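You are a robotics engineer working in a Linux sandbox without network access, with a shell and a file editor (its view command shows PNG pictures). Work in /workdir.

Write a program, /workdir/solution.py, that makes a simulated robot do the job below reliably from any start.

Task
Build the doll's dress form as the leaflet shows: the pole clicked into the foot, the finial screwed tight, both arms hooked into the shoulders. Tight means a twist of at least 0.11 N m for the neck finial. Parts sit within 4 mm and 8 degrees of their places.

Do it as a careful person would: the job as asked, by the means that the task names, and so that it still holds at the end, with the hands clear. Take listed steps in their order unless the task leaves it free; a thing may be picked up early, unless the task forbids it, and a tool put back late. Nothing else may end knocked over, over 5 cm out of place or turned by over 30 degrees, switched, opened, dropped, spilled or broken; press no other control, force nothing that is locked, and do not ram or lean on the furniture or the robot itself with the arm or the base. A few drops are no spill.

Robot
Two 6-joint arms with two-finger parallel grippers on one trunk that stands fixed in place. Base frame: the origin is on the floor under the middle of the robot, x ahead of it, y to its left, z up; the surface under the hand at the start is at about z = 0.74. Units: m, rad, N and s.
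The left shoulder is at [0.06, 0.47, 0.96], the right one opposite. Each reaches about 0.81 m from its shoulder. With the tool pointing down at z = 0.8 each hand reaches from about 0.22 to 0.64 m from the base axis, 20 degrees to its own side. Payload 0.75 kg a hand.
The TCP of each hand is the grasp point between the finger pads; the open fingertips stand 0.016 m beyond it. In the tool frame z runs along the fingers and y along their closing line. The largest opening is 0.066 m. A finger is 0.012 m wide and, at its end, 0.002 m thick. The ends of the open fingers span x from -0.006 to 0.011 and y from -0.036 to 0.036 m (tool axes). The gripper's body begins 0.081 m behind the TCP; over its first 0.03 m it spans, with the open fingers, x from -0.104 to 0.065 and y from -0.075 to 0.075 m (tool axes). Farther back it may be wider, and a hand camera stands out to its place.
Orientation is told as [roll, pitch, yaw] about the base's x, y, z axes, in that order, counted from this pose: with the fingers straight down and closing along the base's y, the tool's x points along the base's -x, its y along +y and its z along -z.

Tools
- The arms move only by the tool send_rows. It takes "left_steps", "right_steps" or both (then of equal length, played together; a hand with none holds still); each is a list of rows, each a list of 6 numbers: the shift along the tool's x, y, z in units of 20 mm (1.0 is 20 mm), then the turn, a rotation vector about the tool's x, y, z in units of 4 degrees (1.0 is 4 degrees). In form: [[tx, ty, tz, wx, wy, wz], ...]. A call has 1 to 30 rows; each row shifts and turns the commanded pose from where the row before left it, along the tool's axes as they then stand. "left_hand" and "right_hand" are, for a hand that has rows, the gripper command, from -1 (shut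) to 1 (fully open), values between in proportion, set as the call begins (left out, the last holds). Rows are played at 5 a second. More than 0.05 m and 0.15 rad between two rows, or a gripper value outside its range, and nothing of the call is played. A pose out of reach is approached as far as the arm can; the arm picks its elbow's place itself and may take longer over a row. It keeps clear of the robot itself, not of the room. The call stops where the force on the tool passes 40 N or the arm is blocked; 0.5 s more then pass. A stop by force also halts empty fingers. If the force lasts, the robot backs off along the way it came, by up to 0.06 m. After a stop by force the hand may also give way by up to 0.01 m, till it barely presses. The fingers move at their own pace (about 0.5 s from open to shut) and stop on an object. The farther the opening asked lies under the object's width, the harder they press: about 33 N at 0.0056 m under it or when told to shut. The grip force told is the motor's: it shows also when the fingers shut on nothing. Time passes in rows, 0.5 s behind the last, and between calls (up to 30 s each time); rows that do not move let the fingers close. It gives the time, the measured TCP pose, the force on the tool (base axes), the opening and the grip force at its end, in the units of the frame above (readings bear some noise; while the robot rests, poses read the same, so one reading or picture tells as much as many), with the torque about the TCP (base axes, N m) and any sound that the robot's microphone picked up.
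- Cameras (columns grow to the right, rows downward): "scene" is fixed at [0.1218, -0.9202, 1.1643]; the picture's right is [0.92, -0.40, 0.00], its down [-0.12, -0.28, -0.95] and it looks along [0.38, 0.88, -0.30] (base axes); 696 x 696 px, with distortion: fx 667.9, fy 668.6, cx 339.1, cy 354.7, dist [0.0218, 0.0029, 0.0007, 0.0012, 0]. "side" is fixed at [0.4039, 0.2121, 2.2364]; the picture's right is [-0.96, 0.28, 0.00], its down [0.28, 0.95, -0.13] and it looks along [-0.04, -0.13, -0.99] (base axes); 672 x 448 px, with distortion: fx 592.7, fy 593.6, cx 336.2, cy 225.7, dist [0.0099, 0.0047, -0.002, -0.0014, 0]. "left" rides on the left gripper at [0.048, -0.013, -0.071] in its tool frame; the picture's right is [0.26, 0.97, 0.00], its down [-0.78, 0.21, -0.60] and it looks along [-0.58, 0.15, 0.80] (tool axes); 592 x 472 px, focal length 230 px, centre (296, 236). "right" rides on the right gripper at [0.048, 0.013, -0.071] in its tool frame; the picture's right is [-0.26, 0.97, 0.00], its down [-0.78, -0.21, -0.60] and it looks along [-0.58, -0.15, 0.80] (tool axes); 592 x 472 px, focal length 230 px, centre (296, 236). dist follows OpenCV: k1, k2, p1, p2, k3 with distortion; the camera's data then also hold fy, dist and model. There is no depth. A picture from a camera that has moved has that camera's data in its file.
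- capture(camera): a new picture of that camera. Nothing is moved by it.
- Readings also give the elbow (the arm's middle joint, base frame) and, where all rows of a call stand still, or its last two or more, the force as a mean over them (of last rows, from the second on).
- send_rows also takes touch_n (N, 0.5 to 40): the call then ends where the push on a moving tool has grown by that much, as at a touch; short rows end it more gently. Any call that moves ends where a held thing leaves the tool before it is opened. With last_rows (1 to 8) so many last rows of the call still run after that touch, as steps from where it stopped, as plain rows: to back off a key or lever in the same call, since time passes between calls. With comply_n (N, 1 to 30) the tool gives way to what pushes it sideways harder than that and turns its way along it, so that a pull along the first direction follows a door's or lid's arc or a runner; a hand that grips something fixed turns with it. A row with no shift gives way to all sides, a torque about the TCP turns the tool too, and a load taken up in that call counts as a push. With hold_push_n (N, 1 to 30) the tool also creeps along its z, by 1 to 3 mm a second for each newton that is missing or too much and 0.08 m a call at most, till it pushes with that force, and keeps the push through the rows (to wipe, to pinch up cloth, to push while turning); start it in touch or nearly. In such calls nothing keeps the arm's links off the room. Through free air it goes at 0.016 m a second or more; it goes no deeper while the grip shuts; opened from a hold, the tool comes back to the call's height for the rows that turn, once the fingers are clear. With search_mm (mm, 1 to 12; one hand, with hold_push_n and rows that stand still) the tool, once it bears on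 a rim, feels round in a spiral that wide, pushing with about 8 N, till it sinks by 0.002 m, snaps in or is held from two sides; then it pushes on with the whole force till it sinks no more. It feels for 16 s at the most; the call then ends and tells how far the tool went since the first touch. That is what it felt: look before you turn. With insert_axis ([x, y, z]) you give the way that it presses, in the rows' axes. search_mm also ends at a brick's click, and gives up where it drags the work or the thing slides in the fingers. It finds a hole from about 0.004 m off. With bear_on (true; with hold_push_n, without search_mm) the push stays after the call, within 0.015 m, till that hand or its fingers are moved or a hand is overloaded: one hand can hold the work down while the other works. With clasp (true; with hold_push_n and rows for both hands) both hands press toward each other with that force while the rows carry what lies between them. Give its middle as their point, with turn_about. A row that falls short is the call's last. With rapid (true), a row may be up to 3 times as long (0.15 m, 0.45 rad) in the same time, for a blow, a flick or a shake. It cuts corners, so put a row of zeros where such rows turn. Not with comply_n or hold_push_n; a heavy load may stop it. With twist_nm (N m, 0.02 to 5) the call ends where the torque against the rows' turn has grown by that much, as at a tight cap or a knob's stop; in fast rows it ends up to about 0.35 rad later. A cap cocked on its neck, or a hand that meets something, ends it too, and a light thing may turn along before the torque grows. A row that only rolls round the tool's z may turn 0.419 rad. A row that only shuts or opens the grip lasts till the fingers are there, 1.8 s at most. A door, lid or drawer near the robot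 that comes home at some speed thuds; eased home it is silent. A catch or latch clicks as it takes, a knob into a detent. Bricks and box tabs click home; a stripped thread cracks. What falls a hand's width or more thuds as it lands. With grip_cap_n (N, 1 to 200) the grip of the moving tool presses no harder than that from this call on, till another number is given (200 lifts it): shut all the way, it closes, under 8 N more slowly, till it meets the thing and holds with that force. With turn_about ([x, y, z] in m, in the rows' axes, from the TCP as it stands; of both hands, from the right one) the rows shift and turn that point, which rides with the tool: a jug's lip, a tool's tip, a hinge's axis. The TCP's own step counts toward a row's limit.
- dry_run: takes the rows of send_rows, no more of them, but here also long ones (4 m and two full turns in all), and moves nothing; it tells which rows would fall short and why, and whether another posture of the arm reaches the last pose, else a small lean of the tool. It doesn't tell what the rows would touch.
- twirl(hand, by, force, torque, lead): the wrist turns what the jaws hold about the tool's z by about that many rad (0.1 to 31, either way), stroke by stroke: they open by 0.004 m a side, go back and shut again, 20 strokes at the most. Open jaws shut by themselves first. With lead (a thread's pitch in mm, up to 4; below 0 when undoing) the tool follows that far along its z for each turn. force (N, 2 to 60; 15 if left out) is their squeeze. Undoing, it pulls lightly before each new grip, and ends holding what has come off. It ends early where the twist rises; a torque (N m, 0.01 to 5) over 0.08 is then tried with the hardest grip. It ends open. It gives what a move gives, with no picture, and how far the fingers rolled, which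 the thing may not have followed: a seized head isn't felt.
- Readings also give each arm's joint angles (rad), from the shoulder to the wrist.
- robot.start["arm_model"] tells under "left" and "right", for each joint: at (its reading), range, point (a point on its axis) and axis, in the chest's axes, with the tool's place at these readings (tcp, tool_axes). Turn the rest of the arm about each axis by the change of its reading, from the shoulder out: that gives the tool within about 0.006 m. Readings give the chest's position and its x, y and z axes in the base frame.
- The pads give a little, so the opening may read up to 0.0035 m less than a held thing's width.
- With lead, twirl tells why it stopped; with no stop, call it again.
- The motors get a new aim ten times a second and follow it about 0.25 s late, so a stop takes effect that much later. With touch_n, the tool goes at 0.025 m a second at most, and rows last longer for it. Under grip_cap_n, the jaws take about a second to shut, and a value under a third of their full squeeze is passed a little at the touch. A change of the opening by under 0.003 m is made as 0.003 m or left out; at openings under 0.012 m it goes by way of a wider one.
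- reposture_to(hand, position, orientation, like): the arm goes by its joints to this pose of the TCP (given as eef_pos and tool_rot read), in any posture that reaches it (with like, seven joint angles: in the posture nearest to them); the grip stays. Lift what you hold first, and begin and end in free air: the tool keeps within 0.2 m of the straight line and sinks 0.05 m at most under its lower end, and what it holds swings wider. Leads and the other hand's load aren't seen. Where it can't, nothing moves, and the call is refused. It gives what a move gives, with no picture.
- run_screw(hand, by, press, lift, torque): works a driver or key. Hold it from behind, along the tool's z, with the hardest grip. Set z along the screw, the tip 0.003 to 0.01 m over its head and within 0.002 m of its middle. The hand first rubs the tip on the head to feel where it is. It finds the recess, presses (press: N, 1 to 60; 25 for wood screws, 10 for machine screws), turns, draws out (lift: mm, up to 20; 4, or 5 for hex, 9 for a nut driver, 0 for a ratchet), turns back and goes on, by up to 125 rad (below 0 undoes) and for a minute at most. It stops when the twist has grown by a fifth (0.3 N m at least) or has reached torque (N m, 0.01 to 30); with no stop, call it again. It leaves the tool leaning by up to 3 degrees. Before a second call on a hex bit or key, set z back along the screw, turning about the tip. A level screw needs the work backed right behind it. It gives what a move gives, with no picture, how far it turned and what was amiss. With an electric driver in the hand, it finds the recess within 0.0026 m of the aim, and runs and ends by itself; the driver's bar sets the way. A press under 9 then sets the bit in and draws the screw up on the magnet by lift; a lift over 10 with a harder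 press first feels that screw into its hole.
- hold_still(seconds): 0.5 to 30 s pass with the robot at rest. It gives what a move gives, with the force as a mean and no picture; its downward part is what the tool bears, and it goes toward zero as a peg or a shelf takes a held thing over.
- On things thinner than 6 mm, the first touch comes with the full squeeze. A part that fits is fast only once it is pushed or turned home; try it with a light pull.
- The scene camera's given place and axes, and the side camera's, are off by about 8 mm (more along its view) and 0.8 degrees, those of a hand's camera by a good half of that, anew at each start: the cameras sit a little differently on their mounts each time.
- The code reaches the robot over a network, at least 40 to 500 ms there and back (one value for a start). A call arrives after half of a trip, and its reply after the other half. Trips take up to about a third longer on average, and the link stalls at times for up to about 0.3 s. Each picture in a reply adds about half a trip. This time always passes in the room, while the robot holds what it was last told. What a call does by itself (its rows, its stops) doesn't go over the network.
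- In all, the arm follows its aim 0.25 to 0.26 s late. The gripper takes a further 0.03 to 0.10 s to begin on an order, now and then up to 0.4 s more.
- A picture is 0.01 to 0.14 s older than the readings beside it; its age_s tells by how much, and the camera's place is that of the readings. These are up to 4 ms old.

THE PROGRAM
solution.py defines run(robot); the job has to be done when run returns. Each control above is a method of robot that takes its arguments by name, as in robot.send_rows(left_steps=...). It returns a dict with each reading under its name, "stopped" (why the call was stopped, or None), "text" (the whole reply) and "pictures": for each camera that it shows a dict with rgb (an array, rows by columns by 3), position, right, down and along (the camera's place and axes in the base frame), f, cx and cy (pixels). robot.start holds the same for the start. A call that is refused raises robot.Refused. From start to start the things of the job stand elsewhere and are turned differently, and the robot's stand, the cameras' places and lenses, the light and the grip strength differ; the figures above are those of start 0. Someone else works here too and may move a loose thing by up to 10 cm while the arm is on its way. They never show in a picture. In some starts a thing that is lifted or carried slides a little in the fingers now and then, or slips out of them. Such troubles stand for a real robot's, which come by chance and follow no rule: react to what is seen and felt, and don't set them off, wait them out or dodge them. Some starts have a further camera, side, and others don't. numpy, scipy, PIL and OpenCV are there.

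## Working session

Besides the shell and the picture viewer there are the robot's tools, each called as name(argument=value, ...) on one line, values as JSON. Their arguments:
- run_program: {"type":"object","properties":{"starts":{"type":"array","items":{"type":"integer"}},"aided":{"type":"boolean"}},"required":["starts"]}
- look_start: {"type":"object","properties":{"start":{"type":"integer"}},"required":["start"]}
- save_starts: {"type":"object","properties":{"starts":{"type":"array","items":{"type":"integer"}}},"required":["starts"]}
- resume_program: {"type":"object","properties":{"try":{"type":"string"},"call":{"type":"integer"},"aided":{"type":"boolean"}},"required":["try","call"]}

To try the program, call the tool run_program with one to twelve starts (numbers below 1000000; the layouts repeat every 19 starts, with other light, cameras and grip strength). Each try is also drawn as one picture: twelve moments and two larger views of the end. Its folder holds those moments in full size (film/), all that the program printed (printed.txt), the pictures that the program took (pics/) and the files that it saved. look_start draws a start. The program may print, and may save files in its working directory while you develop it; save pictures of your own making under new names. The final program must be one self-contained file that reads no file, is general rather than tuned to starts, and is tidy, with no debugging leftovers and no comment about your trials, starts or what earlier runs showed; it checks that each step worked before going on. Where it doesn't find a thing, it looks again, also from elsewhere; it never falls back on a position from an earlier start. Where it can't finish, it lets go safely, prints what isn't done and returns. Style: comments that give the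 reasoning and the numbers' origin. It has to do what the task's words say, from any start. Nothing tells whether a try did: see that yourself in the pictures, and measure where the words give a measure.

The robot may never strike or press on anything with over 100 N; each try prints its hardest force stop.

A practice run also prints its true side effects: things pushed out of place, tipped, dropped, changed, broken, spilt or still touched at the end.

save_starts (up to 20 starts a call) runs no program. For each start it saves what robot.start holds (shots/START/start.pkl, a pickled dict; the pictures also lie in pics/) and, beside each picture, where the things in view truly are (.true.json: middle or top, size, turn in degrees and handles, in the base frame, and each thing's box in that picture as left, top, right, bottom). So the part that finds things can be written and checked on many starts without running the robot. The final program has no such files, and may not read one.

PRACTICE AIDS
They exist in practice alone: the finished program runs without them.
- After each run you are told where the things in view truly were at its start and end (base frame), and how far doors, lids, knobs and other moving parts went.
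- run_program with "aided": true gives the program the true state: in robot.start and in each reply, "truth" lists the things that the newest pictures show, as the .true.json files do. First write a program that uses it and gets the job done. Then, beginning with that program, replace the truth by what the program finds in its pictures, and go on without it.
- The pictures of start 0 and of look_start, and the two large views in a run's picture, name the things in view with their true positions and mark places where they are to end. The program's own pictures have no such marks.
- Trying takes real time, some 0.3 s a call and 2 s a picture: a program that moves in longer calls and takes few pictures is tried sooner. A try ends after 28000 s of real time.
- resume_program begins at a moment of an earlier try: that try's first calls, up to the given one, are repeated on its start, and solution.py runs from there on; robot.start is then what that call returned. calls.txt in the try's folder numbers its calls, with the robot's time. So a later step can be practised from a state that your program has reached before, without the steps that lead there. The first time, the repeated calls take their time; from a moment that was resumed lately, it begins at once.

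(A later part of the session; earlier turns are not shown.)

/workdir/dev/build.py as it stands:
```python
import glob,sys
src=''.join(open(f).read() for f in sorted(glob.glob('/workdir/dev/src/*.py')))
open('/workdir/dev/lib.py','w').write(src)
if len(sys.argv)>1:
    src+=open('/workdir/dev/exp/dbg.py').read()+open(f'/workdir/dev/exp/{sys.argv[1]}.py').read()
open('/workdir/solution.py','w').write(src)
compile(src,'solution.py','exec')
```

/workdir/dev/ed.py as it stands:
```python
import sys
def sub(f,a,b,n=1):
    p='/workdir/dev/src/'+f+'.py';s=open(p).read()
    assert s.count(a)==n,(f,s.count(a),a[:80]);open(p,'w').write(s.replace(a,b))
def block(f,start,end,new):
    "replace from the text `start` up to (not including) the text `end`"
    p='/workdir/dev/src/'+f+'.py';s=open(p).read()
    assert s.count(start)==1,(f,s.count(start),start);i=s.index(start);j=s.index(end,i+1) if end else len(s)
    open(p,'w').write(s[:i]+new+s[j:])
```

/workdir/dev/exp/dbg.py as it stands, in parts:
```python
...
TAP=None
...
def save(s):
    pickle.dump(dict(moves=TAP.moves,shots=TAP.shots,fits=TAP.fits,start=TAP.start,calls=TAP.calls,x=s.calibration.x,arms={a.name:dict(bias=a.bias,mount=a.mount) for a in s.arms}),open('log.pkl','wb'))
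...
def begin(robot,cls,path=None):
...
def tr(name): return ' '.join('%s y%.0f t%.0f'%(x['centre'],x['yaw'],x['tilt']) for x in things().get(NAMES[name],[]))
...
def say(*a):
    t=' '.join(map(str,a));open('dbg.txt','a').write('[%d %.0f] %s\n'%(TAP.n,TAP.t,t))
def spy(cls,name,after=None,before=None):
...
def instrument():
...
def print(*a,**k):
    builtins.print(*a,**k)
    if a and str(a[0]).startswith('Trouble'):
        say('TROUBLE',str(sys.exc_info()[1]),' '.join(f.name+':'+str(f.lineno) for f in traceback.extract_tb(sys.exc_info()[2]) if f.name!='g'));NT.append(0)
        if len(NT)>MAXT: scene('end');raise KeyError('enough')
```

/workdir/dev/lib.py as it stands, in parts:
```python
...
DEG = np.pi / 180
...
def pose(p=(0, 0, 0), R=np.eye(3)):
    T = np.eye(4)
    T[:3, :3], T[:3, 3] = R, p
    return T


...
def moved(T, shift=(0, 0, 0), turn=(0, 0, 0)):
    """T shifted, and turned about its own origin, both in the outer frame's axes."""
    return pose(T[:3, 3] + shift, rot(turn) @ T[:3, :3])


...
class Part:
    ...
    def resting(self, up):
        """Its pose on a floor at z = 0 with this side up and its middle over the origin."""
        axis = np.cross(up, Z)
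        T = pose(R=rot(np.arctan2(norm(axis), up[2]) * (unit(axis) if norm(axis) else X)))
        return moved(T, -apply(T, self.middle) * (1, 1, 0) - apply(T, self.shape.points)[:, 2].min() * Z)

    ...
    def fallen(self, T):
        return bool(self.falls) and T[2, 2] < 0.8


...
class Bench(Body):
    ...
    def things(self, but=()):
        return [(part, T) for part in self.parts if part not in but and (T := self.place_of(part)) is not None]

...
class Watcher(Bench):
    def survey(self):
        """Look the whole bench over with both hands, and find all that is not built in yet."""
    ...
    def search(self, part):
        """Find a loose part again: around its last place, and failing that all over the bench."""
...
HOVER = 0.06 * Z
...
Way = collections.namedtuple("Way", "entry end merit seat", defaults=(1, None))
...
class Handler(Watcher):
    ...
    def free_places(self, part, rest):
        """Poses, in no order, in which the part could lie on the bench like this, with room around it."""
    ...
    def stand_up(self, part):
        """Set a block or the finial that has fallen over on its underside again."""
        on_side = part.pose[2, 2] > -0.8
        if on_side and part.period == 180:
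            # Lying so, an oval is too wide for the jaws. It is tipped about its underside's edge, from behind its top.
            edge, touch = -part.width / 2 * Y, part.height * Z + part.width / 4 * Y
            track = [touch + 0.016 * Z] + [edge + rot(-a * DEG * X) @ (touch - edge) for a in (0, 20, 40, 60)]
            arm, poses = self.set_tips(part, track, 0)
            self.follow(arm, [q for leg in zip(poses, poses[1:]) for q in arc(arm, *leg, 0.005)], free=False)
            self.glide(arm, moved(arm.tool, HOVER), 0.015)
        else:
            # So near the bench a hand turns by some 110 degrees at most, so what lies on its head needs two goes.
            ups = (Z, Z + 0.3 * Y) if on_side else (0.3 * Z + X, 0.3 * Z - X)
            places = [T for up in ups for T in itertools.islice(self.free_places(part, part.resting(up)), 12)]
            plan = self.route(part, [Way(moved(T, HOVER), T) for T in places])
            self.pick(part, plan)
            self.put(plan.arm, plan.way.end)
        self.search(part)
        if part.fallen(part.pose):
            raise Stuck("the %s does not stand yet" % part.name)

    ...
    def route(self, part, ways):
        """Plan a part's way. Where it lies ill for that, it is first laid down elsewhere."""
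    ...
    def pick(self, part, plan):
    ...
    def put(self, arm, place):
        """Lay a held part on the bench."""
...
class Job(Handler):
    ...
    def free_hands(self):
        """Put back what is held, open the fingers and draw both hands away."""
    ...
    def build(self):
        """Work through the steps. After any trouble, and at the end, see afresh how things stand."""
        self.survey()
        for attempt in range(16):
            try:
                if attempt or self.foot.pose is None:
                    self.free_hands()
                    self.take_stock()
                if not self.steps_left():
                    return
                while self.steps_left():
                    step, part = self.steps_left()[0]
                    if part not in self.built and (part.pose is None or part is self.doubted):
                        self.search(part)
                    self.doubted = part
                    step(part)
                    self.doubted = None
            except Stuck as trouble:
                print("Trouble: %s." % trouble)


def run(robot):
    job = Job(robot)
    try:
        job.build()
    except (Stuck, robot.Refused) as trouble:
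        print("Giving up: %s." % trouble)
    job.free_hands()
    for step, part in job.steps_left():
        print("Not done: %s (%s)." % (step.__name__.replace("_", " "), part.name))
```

```bash
cd /workdir/runs; for d in 05[3-8]*; do echo $d; grep -v -E "compare|trim|CK|leave" $d/dbg.txt | cut -c1-190; done
```

```text
053_start0
[90 204] seated sleeve False 0.12 [ 0.1 -0.   0.   1.8  2.7  1.2]
[95 217] search sleeve [483.8  73.9 755. ] r[66.9 74.  77. ] [0.507, 0.076, 0.755] y98 t90
[95 217] == thread sleeve
[95 217] stand_up sleeve [483.8  73.9 755. ] r[66.9 74.  77. ] [0.507, 0.076, 0.755] y98 t90
[106 248] picked gap 27.5 from 48
[106 248] put sleeve [305.3 520.9 754.2] r[89.9  4.9  4.9]
[112 263] route left w 0.30 tilts 29 49 [557.7 576.5 743.4] r[ 10.2  17.3 118.2]
[119 277] picked gap 27.5 from 35
[119 277] put sleeve [557.7 576.5 743.4] r[ 10.2  17.3 118.2]
[131 301] search sleeve [557.5 576.3 739.1] r[-0.   0.  39.3] [0.558, 0.574, 0.765] y129 t0
[131 301] route left w 0.21 tilts 55 55 [343.4  72.8 782.8] r[0.  0.  0.3]
[131 301] plan left w 0.21 tilt 55 az 54 15 drop 12
[139 321] picked gap 27.3 from 48
[153 350] seated sleeve True 0.87 [  0.8  -2.    0.4 -12.4   2.4  -1.9]
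[153 350] done [0.343, 0.073, 0.797] y89 t0 | foot [0.343, 0.074, 0.754] y-87 t0 [342.2  75.4 739. ] r[ 0.  -0.  90.3]
[153 350] Traceback (most recent call last):
  File "solution.py", line 1995, in dev
    b.build();b.free_hands()
    ~~~~~~~^^
  File "solution.py", line 1852, in build
    while self.steps_left():
          ~~~~~~~~~~~~~~~^^
  File "solution.py", line 2020, in left
    if p in s.built and sys._getframe(1).f_code.co_name=='build': raise KeyError('built')
                                                                  ^^^^^^^^^^^^^^^^^^^^^^^
KeyError: 'built'

054_start1
[88 178] seated sleeve False 0.08 [ 0.2 -0.1  0.5 -0.2  1.9  1.1]
[95 193] search sleeve [ 572.2 -185.3  753.9] r[79.7 50.4 56.6] [0.599, -0.193, 0.755] y-111 t90
[95 193] == thread sleeve
[95 193] stand_up sleeve [ 572.2 -185.3  753.9] r[79.7 50.4 56.6] [0.599, -0.193, 0.755] y-111 t90
[103 239] picked gap 27.9 from 35
[103 239] put sleeve [ 366.  -134.7  759.2] r[84.7 36.  36. ]
[109 250] route right w 0.34 tilts 30 43 [ 438.8 -483.   743.4] r[15.8  6.8 46.1]
[118 266] picked gap 27.5 from 48
[118 266] put sleeve [ 438.8 -483.   743.4] r[15.8  6.8 46.1]
[130 291] search sleeve [ 439.7 -483.   739.5] r[-0.  -0.  35.8] [0.442, -0.482, 0.765] y-54 t0
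[130 291] route right w 0.14 tilts 55 55 [340.7  47.3 771.7] r[ -0.   -0.  179.7]
[130 291] plan right w 0.14 tilt 55 az -114 30 drop 0
[138 312] picked gap 27.5 from 48
[153 342] seated sleeve True 0.80 [-0.2  0.3 -0.6  2.5  6.4 -0.5]
[153 342] done [0.343, 0.049, 0.797] y95 t0 | foot [0.344, 0.049, 0.754] y-88 t0 [339.8  48.2 740. ] r[-0.  -0.  89.7]
[153 342] Traceback (most recent call last):
  File "solution.py", line 1995, in dev
    b.build();b.free_hands()
    ~~~~~~~^^
  File "solution.py", line 1852, in build
    while self.steps_left():
          ~~~~~~~~~~~~~~~^^
  File "solution.py", line 2020, in left
    if p in s.built and sys._getframe(1).f_code.co_name=='build': raise KeyError('built')
                                                                  ^^^^^^^^^^^^^^^^^^^^^^^
KeyError: 'built'

055_start5
[85 172] seated sleeve False 0.09 [ 0.8  0.2  0.5  0.  -1.8 -0.1]
[92 188] search sleeve [ 465.  -347.7  756.9] r[72.2 62.6 62.8] [0.489, -0.348, 0.76] y80 t90
[92 188] == thread sleeve
[92 188] stand_up sleeve [ 465.  -347.7  756.9] r[72.2 62.6 62.8] [0.489, -0.348, 0.76] y80 t90
[92 188] route right w 0.16 tilts 9 63 [ 415.3 -480.8  743.4] r[16.7  0.8  5.4]
[98 200] picked gap 27.4 from 35
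[98 200] put sleeve [ 415.3 -480.8  743.4] r[16.7  0.8  5.4]
[110 225] search sleeve [ 414.7 -482.5  738.7] r[ -0.   0. -38.] [0.414, -0.482, 0.765] y52 t180
[110 225] route right w 0.17 tilts 55 55 [341.8  47.8 783.1] r[ 0.   0.  90.4]
[110 225] plan right w 0.17 tilt 55 az -113 15 drop 12
[119 245] picked gap 27.4 from 48
[135 274] seated sleeve True 0.94 [ 0.5 -0.5 -0.3  0.2 -3.9  2.6]
[135 274] done [0.341, 0.049, 0.797] y-176 t180 | foot [0.341, 0.049, 0.754] y-89 t0 [340.2  48.9 739.3] r[ 0.   0.  90.4]
[135 274] Traceback (most recent call last):
  File "solution.py", line 1995, in dev
    b.build();b.free_hands()
    ~~~~~~~^^
  File "solution.py", line 1852, in build
    while self.steps_left():
          ~~~~~~~~~~~~~~~^^
  File "solution.py", line 2020, in left
    if p in s.built and sys._getframe(1).f_code.co_name=='build': raise KeyError('built')
                                                                  ^^^^^^^^^^^^^^^^^^^^^^^
KeyError: 'built'

056_start6
[89 182] seated sleeve False 0.08 [-0.1  0.1  0.1  0.8  0.7  0.5]
[96 197] search sleeve [ 503.4 -214.2  759. ] r[41.2 81.2 96.2] [0.522, -0.204, 0.764] y-72 t103
[96 197] == thread sleeve
[96 197] stand_up sleeve [ 503.4 -214.2  759. ] r[41.2 81.2 96.2] [0.522, -0.204, 0.764] y-72 t103
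[96 197] route right w 0.19 tilts 5 63 [ 519.9 -510.1  743.4] r[16.2  5.1 34.9]
[105 214] picked gap 27.4 from 35
[105 214] put sleeve [ 519.9 -510.1  743.4] r[16.2  5.1 34.9]
[117 238] search sleeve [ 519.6 -512.6  740.4] r[ 0.   0.  -7.6] [0.515, -0.515, 0.765] y172 t180
[117 238] route right w 0.18 tilts 60 60 [342.5  50.6 795.5] r[ 0.  -0.  90.8]
[117 238] plan right w 0.18 tilt 60 az -68 31 drop 24
[124 256] picked gap 27.4 from 48
[157 314] seated sleeve True 0.83 [-0.3  1.4 -0.1  4.  -1.6 -1.7]
[157 314] done [0.343, 0.051, 0.797] y-90 t180 | foot [0.343, 0.051, 0.754] y-88 t0 [342.6  51.5 740.2] r[ 0.  -0.  90.8]
[157 314] Traceback (most recent call last):
  File "solution.py", line 1995, in dev
    b.build();b.free_hands()
    ~~~~~~~^^
  File "solution.py", line 1852, in build
    while self.steps_left():
          ~~~~~~~~~~~~~~~^^
  File "solution.py", line 2020, in left
    if p in s.built and sys._getframe(1).f_code.co_name=='build': raise KeyError('built')
                                                                  ^^^^^^^^^^^^^^^^^^^^^^^
KeyError: 'built'

057_start7
[122 245] seated sleeve True 0.86 [ 0.3 -0.1 -0.1 -5.1  2.7 -2.7]
[122 245] seated hip False 0.10 [  0.2   0.3  -0.9 -13.2  -0.9   1.6]
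[129 260] search hip [525.7 357.2 748.2] r[ 14.6   4.1 155.3] [0.533, 0.357, 0.77] y-24 t11
[129 260] == thread hip
[129 260] route left w 0.10 tilts 46 55 [341.6  46.1 820.9] r[-0.  -0.  89.2]
[129 260] plan left w 0.10 tilt 55 az -29 -91 drop 0
[137 280] picked gap 56.3 from 66
[151 305] seated hip True 0.84 [ 1.  -0.5  0.7 -6.2 -3.6 -1.9]
[151 305] done [0.344, 0.047, 0.845] y-88 t0 | foot [0.344, 0.047, 0.754] y-90 t0 [340.9  48.8 739.7] r[-0.  -0.  89.2]
[151 305] Traceback (most recent call last):
  File "solution.py", line 1995, in dev
    b.build();b.free_hands()
    ~~~~~~~^^
  File "solution.py", line 1852, in build
    while self.steps_left():
          ~~~~~~~~~~~~~~~^^
  File "solution.py", line 2020, in left
    if p in s.built and sys._getframe(1).f_code.co_name=='build': raise KeyError('built')
                                                                  ^^^^^^^^^^^^^^^^^^^^^^^
KeyError: 'built'

058_start4
[266 577] seated lower disc True 0.88 [-0.1 -0.5 -0.3  4.6 -4.8 -8.8]
[266 577] seated waist False 0.18 [-0.5 -0.3 -1.4 21.  -8.4  1.8]
[274 600] search waist [395.5 139.4 770.6] r[52.4 86.3 60. ] [0.411, 0.139, 0.77] y-80 t94
[274 600] == thread waist
[274 600] stand_up waist [395.5 139.4 770.6] r[52.4 86.3 60. ] [0.411, 0.139, 0.77] y-80 t94
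[287 629] search waist [368.4 139.4 749.9] r[-6.7  6.6 86.1] [0.37, 0.139, 0.764] y-94 t8
[287 629] route left w 0.27 tilts 54 45 [343.3  48.9 887.5] r[-0.   0.  89.3]
[287 629] plan left w 0.27 tilt 45 az -93 -91 drop 12
[300 655] picked gap 44.1 from 65
[315 680] seated waist True 0.87 [ 0.5 -1.3  1.2 -9.   2.4  7.2]
[315 680] done [0.346, 0.048, 0.891] y-88 t0 | foot [0.346, 0.048, 0.754] y-88 t0 [344.   51.1 738.5] r[-0.   0.  89.3]
[315 680] Traceback (most recent call last):
  File "solution.py", line 1995, in dev
    b.build();b.free_hands()
    ~~~~~~~^^
  File "solution.py", line 1852, in build
    while self.steps_left():
          ~~~~~~~~~~~~~~~^^
  File "solution.py", line 2020, in left
    if p in s.built and sys._getframe(1).f_code.co_name=='build': raise KeyError('built')
                                                                  ^^^^^^^^^^^^^^^^^^^^^^^
KeyError: 'built'
```

```bash
uptime; ps aux --sort=-%cpu | head -4 | cut -c1-150; cd /workdir/dev; cat > x3.py <<'E'
from ed import *
sub('j_hand','''            plan = self.route(part, [Way(moved(T, HOVER), T) for T in places])
''','''            plan = self.route(part, [Way(moved(T, HOVER), T, 1 if T[2, 2] > 0.99 else 0.5) for T in places])
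''')
sub('k_job','''    except (Stuck, robot.Refused) as trouble:
        print("Giving up''','''    except Exception as trouble:                         # whatever it was, the hands still have to let go
        print("Giving up''')
sub('k_job','''            except Stuck as trouble:
                print("Trouble''','''            except (Stuck, self.robot.Refused) as trouble:
                print("Trouble''')
E
PYTHONPATH=. python3 x3.py
cat > exp/p5.py <<'E'
# lays parts on their side or head, then has them stood up
def run(robot):
    instrument();b,_=begin(robot,Job)
    spy(Job,'stand_up',None,lambda s,p:say('stand_up',p.name,'tilt %.0f'%(np.arccos(p.pose[2,2])/DEG),tr(p.name)))
    spy(Job,'route',lambda s,r,p,w:say('route',r.arm.name,'w %.2f'%r.worth,'tilts %.0f %.0f'%(np.arccos(-(p.pose@r.grasp)[2,2])/DEG,np.arccos(-(r.way.end@r.grasp)[2,2])/DEG),'cpu %.0f'%time.process_time()))
    K={p.name:p for p in b.parts}
    def lay(p,ups):
        places=[T for up in ups for T in itertools.islice(b.free_places(p,p.resting(up)),15)]
        plan=b.route(p,[Way(moved(T,HOVER),T) for T in places]);b.pick(p,plan);b.put(plan.arm,plan.way.end);b.search(p)
    b.survey()
    todo={0:[('hip',[[X,-X]]),('neck',[[Y],[-Z]]),('shoulder',[[X-.4*Z,-X-.4*Z]])],1:[('chest',[[X,-X]]),('finial',[[Y-Z/3]]),('hip',[[X-.4*Z,-X-.4*Z]])]}[int(things()['dress form foot'][0]['centre'][1]<.03)]
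    for name,steps in todo:
        p=K[name];TAP.tag=name;say('=====',name)
        try:
            for ups in steps: lay(p,ups)
        except Stuck as e: say('SETUP FAILED',e);b.free_hands()
        for i in range(4):
            try:
                if p.pose is None or i: b.free_hands();b.search(p)
                if not p.fallen(p.pose): break
                b.stand_up(p);break
            except Stuck as e: say('TROUBLE',e)
            except Exception as e: say(traceback.format_exc(-3));break
        say('RESULT',name,tr(name))
    save(b)
E
python3 build.py p5
```

```text
 05:13:15 up 19:21,  0 users,  load average: 0.10, 0.05, 0.01
USER       PID %CPU %MEM    VSZ   RSS TTY      STAT START   TIME COMMAND
root      8922  0.7  0.0      0     0 ?        I    Dec24   3:44 [kdamond.0]
root         1  0.5  0.3  67496 14592 ?        S<Ll Dec24   6:03 /process_api --firecracker-init --addr 0.0.0.0:2024 --max-ws-buffer-size 32768 --bloc
```

run_program(starts=[0,1], aided=true)

```text
start 0: the program ran to its end; ended at 710 s after 236 calls; force stops 0; side effects: none; picture: runs/059_start0/film.png
truly, at the start (base frame, m): dress form foot middle [0.43, 0.06, 0.754], turned -90.0 degrees; pole sleeve middle [0.524, -0.291, 0.77], turned 80.0 degrees; hip block middle [0.3, 0.245, 0.768], turned -90.0 degrees; waist disc middle [0.3, 0.38, 0.749], turned -90.0 degrees; waist block middle [0.4, 0.245, 0.759], turned -90.0 degrees; waist disc middle [0.421, 0.375, 0.749], turned -115.0 degrees; chest block middle [0.5, 0.245, 0.763], turned -90.0 degrees; shoulder block middle [0.5, 0.38, 0.755], turned -90.0 degrees; neck block middle [0.5, -0.21, 0.757], turned -90.0 degrees; padded arm middle [0.365, -0.173, 0.753], turned -90.0 degrees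; padded arm middle [0.365, -0.258, 0.753], turned -90.0 degrees; square pole middle [0.402, -0.09, 0.762], turned -90.0 degrees; neck finial middle [0.5, -0.15, 0.761], turned -90.0 degrees; form block tray middle [0.4, 0.31, 0.746], turned -90.0 degrees; form fittings tray middle [0.4, -0.19, 0.748], turned -90.0 degrees
truly, at the end (base frame, m): dress form foot middle [0.43, 0.06, 0.754], turned -90.0 degrees; pole sleeve middle [0.524, -0.291, 0.77], turned 80.0 degrees; hip block middle [0.228, 0.021, 0.768], turned -101.0 degrees; waist disc middle [0.3, 0.38, 0.749], turned -90.0 degrees; waist block middle [0.4, 0.245, 0.759], turned -90.0 degrees; waist disc middle [0.421, 0.375, 0.749], turned -115.0 degrees; chest block middle [0.5, 0.245, 0.763], turned -90.0 degrees; shoulder block middle [0.5, 0.38, 0.755], turned -90.0 degrees; neck block middle [0.619, -0.503, 0.752], turned -27.0 degrees; padded arm middle [0.365, -0.173, 0.753], turned -90.0 degrees; padded arm middle [0.365, -0.258, 0.753], turned -90.0 degrees; square pole middle [0.402, -0.09, 0.762], turned -90.0 degrees; neck finial middle [0.5, -0.15, 0.761], turned -90.0 degrees; form block tray middle [0.4, 0.31, 0.746], turned -90.0 degrees; form fittings tray middle [0.4, -0.19, 0.748], turned -90.0 degrees; bobbin case middle [0.35, -0.57, 0.747], turned -90.0 degrees

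start 1: the program ran to its end; ended at 474 s after 169 calls; force stops 0; side effects: none; picture: runs/059_start1/film.png
truly, at the start (base frame, m): dress form foot middle [0.43, 0.01, 0.754], turned -90.0 degrees; pole sleeve middle [0.582, -0.277, 0.765], turned -15.0 degrees; hip block middle [0.3, 0.195, 0.768], turned -90.0 degrees; waist disc middle [0.341, 0.337, 0.749], turned 38.0 degrees; waist block middle [0.4, 0.195, 0.759], turned -90.0 degrees; waist disc middle [0.404, 0.433, 0.744], turned -176.0 degrees; chest block middle [0.5, 0.195, 0.763], turned -90.0 degrees; shoulder block middle [0.498, 0.309, 0.755], turned 28.0 degrees; neck block middle [0.493, -0.279, 0.757], turned 42.0 degrees; padded arm middle [0.365, -0.223, 0.753], turned -90.0 degrees; padded arm middle [0.365, -0.308, 0.753], turned -90.0 degrees; square pole middle [0.402, -0.14, 0.762], turned -90.0 degrees; neck finial middle [0.5, -0.2, 0.761], turned -90.0 degrees; form block tray middle [0.4, 0.26, 0.746], turned -90.0 degrees; form fittings tray middle [0.4, -0.24, 0.748], turned -90.0 degrees
truly, at the end (base frame, m): dress form foot middle [0.43, 0.01, 0.754], turned -90.0 degrees; pole sleeve middle [0.582, -0.277, 0.765], turned -15.0 degrees; hip block middle [0.305, -0.091, 0.774], turned 3.0 degrees; waist disc middle [0.341, 0.337, 0.749], turned 38.0 degrees; waist block middle [0.4, 0.195, 0.759], turned -90.0 degrees; waist disc middle [0.404, 0.433, 0.744], turned -176.0 degrees; chest block middle [0.309, 0.197, 0.763], turned 99.0 degrees; shoulder block middle [0.498, 0.309, 0.755], turned 28.0 degrees; neck block middle [0.493, -0.279, 0.757], turned 42.0 degrees; padded arm middle [0.365, -0.223, 0.753], turned -90.0 degrees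; padded arm middle [0.365, -0.308, 0.753], turned -90.0 degrees; square pole middle [0.402, -0.14, 0.762], turned -90.0 degrees; neck finial middle [0.5, -0.2, 0.761], turned -90.0 degrees; form block tray middle [0.4, 0.26, 0.746], turned -90.0 degrees; form fittings tray middle [0.4, -0.24, 0.748], turned -90.0 degrees; bobbin case middle [0.35, -0.62, 0.747], turned -90.0 degrees
```

```bash
cd /workdir/runs; for d in 059*; do echo $d; grep -v -E "compare|trim|CK|leave|picked" $d/dbg.txt | cut -c1-150; done
```

```text
059_start0
[28 48] survey missing [] 28
[28 48] ===== hip
[28 48] route left w 0.21 tilts 40 50 cpu 18
[35 80] put hip [496.1 500.8 785.9] r[-22.8 -87.9 -22.8]
[49 114] search hip [414.9 556.3 786.1] r[ -43.6 -172.6    0.1] [0.415, 0.555, 0.763] y-30 t180
[49 114] stand_up hip tilt 178 [0.415, 0.555, 0.763] y-30 t180
[49 114] route left w 0.08 tilts 42 67 cpu 22
[56 131] put hip [333.7  41.2 781. ] r[  79.9   38.4 -107.4]
[69 158] search hip [210.8  17.8 769.9] r[75.9 61.2 45. ] [0.231, 0.008, 0.768] y-111 t95
[69 158] TROUBLE the hip does not stand yet
[78 176] search hip [211.4  17.7 769.3] r[76.9 60.2 45.1] [0.231, 0.008, 0.768] y-111 t95
[78 176] stand_up hip tilt 94 [0.231, 0.008, 0.768] y-111 t95
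[90 206] search hip [211.2  22.2 769.8] r[74.2 65.  49.1] [0.232, 0.015, 0.768] y-106 t95
[90 206] TROUBLE the hip does not stand yet
[99 225] search hip [211.   22.1 769.8] r[74.1 64.9 49.3] [0.232, 0.015, 0.768] y-106 t95
[99 225] stand_up hip tilt 94 [0.232, 0.015, 0.768] y-106 t95
[114 262] search hip [210.6  26.1 770.1] r[73.1 66.7 51.9] [0.231, 0.02, 0.768] y-103 t95
[114 262] TROUBLE the hip does not stand yet
[123 282] search hip [210.3  26.3 770.1] r[73.4 66.9 51.9] [0.231, 0.02, 0.768] y-103 t95
[123 282] stand_up hip tilt 95 [0.231, 0.02, 0.768] y-103 t95
[135 313] search hip [206.8  26.5 769.9] r[71.9 68.5 53. ] [0.228, 0.021, 0.768] y-101 t95
[135 313] TROUBLE the hip does not stand yet
[135 313] RESULT hip [0.228, 0.021, 0.768] y-101 t95
[135 313] ===== neck
[142 357] put neck [ 436. -392.  740.] r[   0.     0.  -171.5]
[149 374] route right w 0.10 tilts 50 42 cpu 406
[157 398] put neck [ 467.4 -475.6  759. ] r[ 60.  -82.1 -82.1]
[171 431] search neck [ 466.  -478.5  756.9] r[ 61.9 -87.6 -78.9] [0.453, -0.476, 0.757] y34 t97
[180 479] put neck [ 437.8 -403.9  759. ] r[   9.1 -122.9 -122.9]
[186 491] route right w 0.19 tilts 50 40 cpu 445
[193 505] put neck [ 620. -500.  764.] r[  80.9 -160.8   -0. ]
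[206 534] search neck [ 620.6 -502.1  763. ] r[-179.8    0.5   -1.4] [0.619, -0.503, 0.752] y-27 t180
[206 534] stand_up neck tilt 179 [0.619, -0.503, 0.752] y-27 t180
[206 534] TROUBLE no hand can bring the neck to its place
[215 581] search neck [ 620.2 -502.   763.1] r[179.6   0.2   1.6] [0.619, -0.503, 0.752] y-27 t180
[215 581] stand_up neck tilt 179 [0.619, -0.503, 0.752] y-27 t180
[215 581] TROUBLE no hand can bring the neck to its place
[224 627] search neck [ 620.1 -502.4  763.7] r[-179.4    0.3   -0.5] [0.619, -0.503, 0.752] y-27 t180
[224 627] stand_up neck tilt 179 [0.619, -0.503, 0.752] y-27 t180
[224 627] TROUBLE no hand can bring the neck to its place
[233 674] search neck [ 620.7 -502.1  762.7] r[179.5   0.2   1.7] [0.619, -0.503, 0.752] y-27 t180
[233 674] stand_up neck tilt 179 [0.619, -0.503, 0.752] y-27 t180
[233 674] TROUBLE no hand can bring the neck to its place
[233 674] RESULT neck [0.619, -0.503, 0.752] y-27 t180
[233 674] ===== shoulder
[233 674] SETUP FAILED no hand can bring the shoulder to its place
[236 710] RESULT shoulder [0.5, 0.38, 0.755] y-90 t0
059_start1
[28 48] survey missing [] 28
[28 48] ===== chest
[28 48] route left w 0.10 tilts 45 45 cpu 18
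[35 79] put chest [512.9 474.1 786.2] r[ 15.6 -89.   15.6]
[48 108] search chest [555.6 499.2 739.6] r[ 0.  -0.  17.2] [0.557, 0.499, 0.758] y-162 t0
[48 108] RESULT chest [0.557, 0.499, 0.758] y-162 t0
[48 108] ===== finial
[48 108] SETUP FAILED no hand can bring the finial to its place
[51 143] RESULT finial [0.5, -0.2, 0.761] y-90 t0
[51 143] ===== hip
[51 143] route left w 0.07 tilts 60 52 cpu 248
[59 161] put hip [243.5 -57.3 791.5] r[-52.3 102.2  35.4]
[72 191] search hip [300.7 -93.8 769.5] r[ 15.7 127.9 118.6] [0.308, -0.07, 0.768] y-10 t95
[72 191] stand_up hip tilt 95 [0.308, -0.07, 0.768] y-10 t95
[90 234] search hip [528.7 446.8 787.2] r[-176.8  -21.2    2.1] [0.305, -0.091, 0.774] y3 t41
[90 234] TROUBLE the hip does not stand yet
[125 303] survey missing ['chest'] 52
[125 303] search hip [558.1 499.8 784. ] r[174.5  25.5 -10.9] [0.305, -0.091, 0.774] y3 t41
[125 303] stand_up hip tilt 172 [0.305, -0.091, 0.774] y3 t41
[138 355] put hip [308. 200. 791.] r[ 135.5 -118.5   -0. ]
[144 368] route left w 0.12 tilts 45 62 cpu 321
[146 372] TROUBLE the hip has moved
[155 389] search hip [ 358.1 -281.8  780.6] r[-169.6  -40.9   -6.7] [0.305, -0.091, 0.774] y3 t41
[155 389] stand_up hip tilt 173 [0.305, -0.091, 0.774] y3 t41
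[157 422] TROUBLE the hip has moved
[167 440] search hip [479.9 240.9 783.9] r[-164.9  -60.2   -3.7] [0.305, -0.091, 0.774] y3 t41
[167 440] stand_up hip tilt 175 [0.305, -0.091, 0.774] y3 t41
[169 474] TROUBLE the hip has moved
[169 474] RESULT hip [0.305, -0.091, 0.774] y3 t41
```

```bash
cd /workdir/dev; cp sol_051.py /workdir/solution.py; ls -la /workdir /workdir/dev | head -100; diff -r src_050 src
```

```text
/workdir:
total 128
drwxr-xr-x   7 agent agent  4096 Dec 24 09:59 .
drwxr-xr-x  22 root  root   4096 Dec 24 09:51 ..
drwxr-xr-x  11 agent agent  4096 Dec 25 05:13 dev
drwxr-xr-x   2 agent agent  4096 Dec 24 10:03 pics
drwxr-xr-x 157 agent agent  4096 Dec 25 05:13 runs
drwxr-xr-x  21 agent agent  4096 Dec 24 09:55 shots
-rw-r--r--   1 agent agent 95630 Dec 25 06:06 solution.py
drwxr-xr-x   3 agent agent  4096 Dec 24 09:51 start0

/workdir/dev:
total 1156
drwxr-xr-x 11 agent agent   4096 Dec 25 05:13 .
drwxr-xr-x  7 agent agent   4096 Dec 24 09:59 ..
drwxr-xr-x  2 agent agent   4096 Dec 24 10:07 __pycache__
-rw-r--r--  1 agent agent    826 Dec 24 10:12 an1.py
-rw-r--r--  1 agent agent    733 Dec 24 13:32 an10.py
-rw-r--r--  1 agent agent    570 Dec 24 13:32 an11.py
-rw-r--r--  1 agent agent   2037 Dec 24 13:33 an12.py
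-rw-r--r--  1 agent agent   3019 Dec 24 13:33 an13.py
-rw-r--r--  1 agent agent   1214 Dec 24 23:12 an14.py
-rw-r--r--  1 agent agent    607 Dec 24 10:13 an2.py
-rw-r--r--  1 agent agent    646 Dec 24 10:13 an3.py
-rw-r--r--  1 agent agent   1010 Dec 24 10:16 an4.py
-rw-r--r--  1 agent agent    510 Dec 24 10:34 an5.py
-rw-r--r--  1 agent agent    870 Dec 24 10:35 an6.py
-rw-r--r--  1 agent agent    836 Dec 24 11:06 an7.py
-rw-r--r--  1 agent agent    371 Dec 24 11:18 an8.py
-rw-r--r--  1 agent agent    688 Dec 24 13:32 an9.py
-rw-r--r--  1 agent agent   2334 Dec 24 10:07 bot.py
-rw-r--r--  1 agent agent    335 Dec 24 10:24 build.py
-rw-r--r--  1 agent agent  77040 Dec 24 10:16 cal1.pkl
-rw-r--r--  1 agent agent   1918 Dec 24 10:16 cal1.py
-rw-r--r--  1 agent agent   1445 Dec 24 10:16 cal2.py
-rw-r--r--  1 agent agent   2029 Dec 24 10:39 carve.py
-rw-r--r--  1 agent agent   2296 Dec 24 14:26 cmp.py
-rw-r--r--  1 agent agent   1386 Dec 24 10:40 col.py
-rw-r--r--  1 agent agent   4844 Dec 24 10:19 dims.py
-rw-r--r--  1 agent agent   4730 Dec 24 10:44 dims2.py
-rw-r--r--  1 agent agent   3887 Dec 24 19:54 e1.py
-rw-r--r--  1 agent agent   6042 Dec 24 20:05 e2.py
-rw-r--r--  1 agent agent    463 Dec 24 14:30 ed.py
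drwxr-xr-x  2 agent agent   4096 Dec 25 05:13 exp
-rw-r--r--  1 agent agent   5687 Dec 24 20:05 fake.py
-rw-r--r--  1 agent agent   2361 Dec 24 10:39 fing.py
-rw-r--r--  1 agent agent   1034 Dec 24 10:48 fv.py
-rw-r--r--  1 agent agent   1982 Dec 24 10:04 grid0.py
-rw-r--r--  1 agent agent   4137 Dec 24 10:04 gridfit.py
-rw-r--r--  1 agent agent   1700 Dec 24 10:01 kin.py
-rw-r--r--  1 agent agent   2172 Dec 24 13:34 lagfit.py
-rw-r--r--  1 agent agent   2177 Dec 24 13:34 lagfit2.py
-rw-r--r--  1 agent agent  98654 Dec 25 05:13 lib.py
-rw-r--r--  1 agent agent    339 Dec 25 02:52 miss.py
-rw-r--r--  1 agent agent    642 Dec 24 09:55 mont.py
-rw-r--r--  1 agent agent    339 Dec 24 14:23 mv.py
-rw-r--r--  1 agent agent    754 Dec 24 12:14 off.py
-rw-r--r--  1 agent agent    964 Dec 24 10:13 plot.py
-rw-r--r--  1 agent agent    313 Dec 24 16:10 res.py
-rw-r--r--  1 agent agent   1251 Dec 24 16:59 rp.py
-rw-r--r--  1 agent agent   3351 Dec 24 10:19 shapes0.py
-rw-r--r--  1 agent agent 371979 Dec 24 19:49 sights.pkl
-rw-r--r--  1 agent agent  94956 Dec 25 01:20 sol_045.py
-rw-r--r--  1 agent agent  95630 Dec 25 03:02 sol_051.py
drwxr-xr-x  2 agent agent   4096 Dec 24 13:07 src
drwxr-xr-x  2 agent agent   4096 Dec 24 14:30 src_028
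drwxr-xr-x  2 agent agent   4096 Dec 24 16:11 src_032
drwxr-xr-x  2 agent agent   4096 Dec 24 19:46 src_035
drwxr-xr-x  2 agent agent   4096 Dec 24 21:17 src_037
drwxr-xr-x  2 agent agent   4096 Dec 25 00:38 src_044
drwxr-xr-x  2 agent agent   4096 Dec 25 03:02 src_050
-rw-r--r--  1 agent agent   1268 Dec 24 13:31 stiff.py
-rw-r--r--  1 agent agent    987 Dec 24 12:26 sv.py
-rw-r--r--  1 agent agent    634 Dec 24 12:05 t1.py
-rw-r--r--  1 agent agent    815 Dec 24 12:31 t10.py
-rw-r--r--  1 agent agent    294 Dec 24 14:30 t11.py
-rw-r--r--  1 agent agent    581 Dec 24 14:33 t12.py
-rw-r--r--  1 agent agent    824 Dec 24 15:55 t13.py
-rw-r--r--  1 agent agent    883 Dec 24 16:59 t14.py
-rw-r--r--  1 agent agent   1061 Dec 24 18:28 t15.py
-rw-r--r--  1 agent agent    665 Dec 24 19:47 t16.py
-rw-r--r--  1 agent agent    834 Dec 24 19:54 t17.py
-rw-r--r--  1 agent agent   3078 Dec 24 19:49 t18.py
-rw-r--r--  1 agent agent   2247 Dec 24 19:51 t19.py
-rw-r--r--  1 agent agent   1117 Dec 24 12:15 t2.py
-rw-r--r--  1 agent agent    651 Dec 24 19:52 t20.py
-rw-r--r--  1 agent agent    649 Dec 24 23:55 t21.py
-rw-r--r--  1 agent agent    655 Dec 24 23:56 t22.py
-rw-r--r--  1 agent agent   2055 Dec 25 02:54 t23.py
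-rw-r--r--  1 agent agent   1181 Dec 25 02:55 t24.py
-rw-r--r--  1 agent agent   1869 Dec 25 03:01 t25.py
-rw-r--r--  1 agent agent   1132 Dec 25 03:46 t26.py
-rw-r--r--  1 agent agent   1258 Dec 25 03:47 t27.py
-rw-r--r--  1 agent agent    748 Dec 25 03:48 t28.py
-rw-r--r--  1 agent agent    367 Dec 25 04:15 t29.py
-rw-r--r--  1 agent agent   1014 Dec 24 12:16 t3.py
-rw-r--r--  1 agent agent   2328 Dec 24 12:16 t4.py
-rw-r--r--  1 agent agent    855 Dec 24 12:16 t5.py
-rw-r--r--  1 agent agent    669 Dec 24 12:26 t6.py
diff -r src_050/e_parts.py src/e_parts.py
12c12,13
<     def __init__(self, name, colour, shape, period, grip_height, width, sides, ups=(Z,), flip=0, end=(0, 0, 0)):
---
>     def __init__(self, name, colour, shape, period, grip_height, width, sides, ups=(Z,), flip=0, end=(0, 0, 0),
>                  falls=()):
21c22,23
<         self.rests = [self.resting(unit(np.array(up, float))) for up in ups]
---
>         self.rests = [self.resting(up) for up in ups]
>         self.falls = [self.resting(up) for up in falls]  # how else it may lie after a fall
31c33
<         T = pose(R=rot(np.arccos(up[2]) * (unit(axis) if norm(axis) else X)))
---
>         T = pose(R=rot(np.arctan2(norm(axis), up[2]) * (unit(axis) if norm(axis) else X)))
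33a36,41
>     def rest_like(self, T):
>         return max(self.rests + self.falls, key=lambda rest: rest[2, :3] @ T[2, :3])
> 
>     def fallen(self, T):
>         return bool(self.falls) and T[2, 2] < 0.8
> 
41c49,50
<         return Part(name, colour, Shape([rings(*profile)], holes), period, grip_height, width, sides)
---
>         falls = [Y] if profile[0][1:] == profile[-1][1:] else [Y, -Z]      # some are the same upside down
>         return Part(name, colour, Shape([rings(*profile)], holes), period, grip_height, width, sides, falls=falls)
65c74
<             Part("finial", "brown", finial, 15, 4, 32, range(0, 360, 15)),
---
>             Part("finial", "brown", finial, 15, 4, 32, range(0, 360, 15), falls=[Y - Z / 3]),
diff -r src_050/f_wchart.py src/f_wchart.py
84,88c84,88
< def fit_resting(part, T, views, shift, turn, solids, rough=False):
<     """Fit a part that lies on the bench; a `rough` pose may be off in height and lean as well."""
<     up, lying = np.abs(T[2, :3]) > 0.7, abs(T[2, 2]) < 0.9
<     lean = np.array([2.5, 2.5, 5]) * DEG * (1 if rough else 0.4) if lying else STILL
<     spread = np.r_[np.where(up, (3 if rough else 1) * MM, shift * np.r_[1, 1, 1 + rough]), np.where(up, turn, lean)]
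---
> def fit_resting(part, T, views, shift, turn, solids, rough=0):
>     """Fit a part that lies on the bench. With `rough` 1 the pose is a first guess; with 2 it may lean on something."""
>     up, upright = np.abs(T[2, :3]) > 0.7, abs(T[2, 2]) > np.cos(1 * DEG)
>     lean = STILL if upright and rough < 2 else np.array([1, 1, 2]) * (1, 2.5, 7)[rough] * DEG
>     spread = np.r_[np.where(up, (1 + 2 * rough) * MM, shift * np.r_[1, 1, 1 + rough]), np.where(up, turn, lean)]
112,114c112,121
<         fits = [fit_resting(part, T, views, 3 * MM, 5 * DEG, solids, rough=True)
<                 for rest in part.rests for T in likely_poses(part, rest, filled, furnishing)]
<         part.pose, support = max(fits, key=lambda f: f[1], default=(None, 0))
---
> 
>         def best(rests, rough):
>             return max((fit_resting(part, T, views, 3 * MM, 5 * DEG, solids, rough) for rest in rests
>                         for T in likely_poses(part, rest, filled, furnishing)), key=lambda f: f[1], default=(None, 0))
> 
>         part.pose, support = best(part.rests, 1)
>         if support < 0.75 and part.source is not None:   # it has been carried, so it may have fallen
>             T, better = best(part.rests + part.falls, 2)
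>             if better > support + 0.1:                   # a freer fit always does a little better
>                 part.pose, support = T, better
diff -r src_050/j_hand.py src/j_hand.py
23c23
<     for azimuth, tilt in itertools.product(part.sides, range(0, 91, 5)):
---
>     for azimuth, tilt in itertools.product(part.sides, range(0, 181 if part.fallen(place) else 91, 5)):
27c27,28
<         if (place @ T)[2, 2] < -0.2 and distance(body, apply(inv(T), part.shape.points)).min() > 0.015:
---
>         _, closing, along = (place @ T)[2, :3]           # how steeply these axes of the tool rise
>         if along < -0.2 and abs(closing) < 0.4 and distance(body, apply(inv(T), part.shape.points)).min() > 0.015:
76,79c77,79
<     def free_places(self, part, like):
<         """Poses, in no order, in which the part could lie on the bench as it does at `like`, with room around it."""
<         random, cells = np.random.default_rng(0), np.argwhere(self.furnishing.area)
<         points, rest = self.obstacles([part]), max(part.rests, key=lambda rest: rest[2, :3] @ like[2, :3])
---
>     def free_places(self, part, rest):
>         """Poses, in no order, in which the part could lie on the bench like this, with room around it."""
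>         random, cells, points = np.random.default_rng(0), np.argwhere(self.furnishing.area), self.obstacles([part])
88,90c88,89
<     def pull_clear(self, part):
<         """Draw a flat block away from what it lies against, with the shut fingertips in its hole."""
<         points, outline = self.obstacles([part]), apply(part.pose, part.shape.points)
---
>     def set_tips(self, part, track, tilt):
>         """Set a corner of the shut fingertips on the first point of a track that is given in a part's frame.
92,93c91,93
<         def room(shift):
<             return np.linalg.norm((outline + shift)[:, None, :2] - points[:, :2], axis=2).min()
---
>         Gives the hand, and its poses along the track.
>         """
>         points = self.obstacles([part])
95,96c95,96
<         def hold(azimuth):                               # leaning, since only a corner of the tips fits the hole
<             return hand_pose(apply(part.pose, (part.height - 0.005) * Z), azimuth, 30 * DEG) @ pose(-CORNER)
---
>         def holds(azimuth):
>             return [hand_pose(point, azimuth, tilt) @ pose(-CORNER) for point in apply(part.pose, track)]
99c99
<             poses = [moved(hold(azimuth), step) for step in (HOVER, 0, shift, shift + HOVER)]
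---
>             poses = [moved(T, k * HOVER) for T in holds(azimuth) for k in (0, 1)]
102d101
<         shift = max((0.025 * level(a) for a in AROUND), key=lambda s: room(s / 2) + room(s))
104c103
<         self.travel(arm, moved(hold(azimuth), HOVER), OPEN)
---
>         self.travel(arm, moved(holds(azimuth)[0], HOVER), OPEN)
106,110c105,121
<         T = hold(azimuth)
<         self.glide(arm, moved(T, 0.015 * Z), 0.012, gap=0)
<         self.trim(arm, moved(T, 0.012 * Z), CORNER, turn=2 * DEG)
<         self.glide(arm, T, 0.004, free=False)
<         self.glide(arm, moved(T, shift + 0.6 * (arm.tool - T)[2, 3] * Z), 0.004, free=False)      # hardly pressing
---
>         poses = holds(azimuth)
>         self.glide(arm, moved(poses[0], 0.015 * Z), 0.012, gap=0)
>         self.trim(arm, moved(poses[0], 0.012 * Z), CORNER, turn=2 * DEG)
>         self.glide(arm, poses[0], 0.004, free=False)
>         return arm, poses
> 
>     def pull_clear(self, part):
>         """Draw a flat block away from what it lies against, with the fingertips in its hole."""
>         points, outline = self.obstacles([part]), apply(part.pose, part.shape.points)
> 
>         def room(shift):
>             return np.linalg.norm((outline + shift)[:, None, :2] - points[:, :2], axis=2).min()
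> 
>         shift = max((0.025 * level(a) for a in AROUND), key=lambda s: room(s / 2) + room(s))
>         track = (part.height - 0.005) * Z + np.outer((0, 1), shift @ part.pose[:3, :3])
>         arm, (start, end) = self.set_tips(part, track, 30 * DEG)      # leaning, since only a corner fits the hole
>         self.glide(arm, moved(end, 0.6 * (arm.tool - start)[2, 3] * Z), 0.004, free=False)      # hardly pressing
114a126,146
>     def stand_up(self, part):
>         """Set a block or the finial that has fallen over on its underside again."""
>         on_side = part.pose[2, 2] > -0.8
>         if on_side and part.period == 180:
>             # Lying so, an oval is too wide for the jaws. It is tipped about its underside's edge, from behind its top.
>             edge, touch = -part.width / 2 * Y, part.height * Z + part.width / 4 * Y
>             track = [touch + 0.016 * Z] + [edge + rot(-a * DEG * X) @ (touch - edge) for a in (0, 20, 40, 60)]
>             arm, poses = self.set_tips(part, track, 0)
>             self.follow(arm, [q for leg in zip(poses, poses[1:]) for q in arc(arm, *leg, 0.005)], free=False)
>             self.glide(arm, moved(arm.tool, HOVER), 0.015)
>         else:
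>             # So near the bench a hand turns by some 110 degrees at most, so what lies on its head needs two goes.
>             ups = (Z, Z + 0.3 * Y) if on_side else (0.3 * Z + X, 0.3 * Z - X)
>             places = [T for up in ups for T in itertools.islice(self.free_places(part, part.resting(up)), 12)]
>             plan = self.route(part, [Way(moved(T, HOVER), T, 1 if T[2, 2] > 0.99 else 0.5) for T in places])
>             self.pick(part, plan)
>             self.put(plan.arm, plan.way.end)
>         self.search(part)
>         if part.fallen(part.pose):
>             raise Stuck("the %s does not stand yet" % part.name)
> 
116c148,150
<         """Plan a part's way. Where it lies ill for that, it is first drawn clear or laid down elsewhere."""
---
>         """Plan a part's way, once it stands and the fingers have room round it."""
>         if part.fallen(part.pose):
>             self.stand_up(part)
120a155,158
>         return self.route(part, ways)
> 
>     def route(self, part, ways):
>         """Plan a part's way. Where it lies ill for that, it is first laid down elsewhere."""
125c163
<         for T in itertools.islice(self.free_places(part, part.pose), 80):
---
>         for T in itertools.islice(self.free_places(part, part.rest_like(part.pose)), 80):
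151c189
<             if part.flat:
---
>             if part.flat and not part.fallen(part.pose):
181c219
<         for T in itertools.chain([part.source], self.free_places(part, part.source)):
---
>         for T in itertools.chain([part.source], self.free_places(part, part.rest_like(part.source))):
diff -r src_050/k_job.py src/k_job.py
374c374
<             except Stuck as trouble:
---
>             except (Stuck, self.robot.Refused) as trouble:
382c382
<     except (Stuck, robot.Refused) as trouble:
---
>     except Exception as trouble:                         # whatever it was, the hands still have to let go
```

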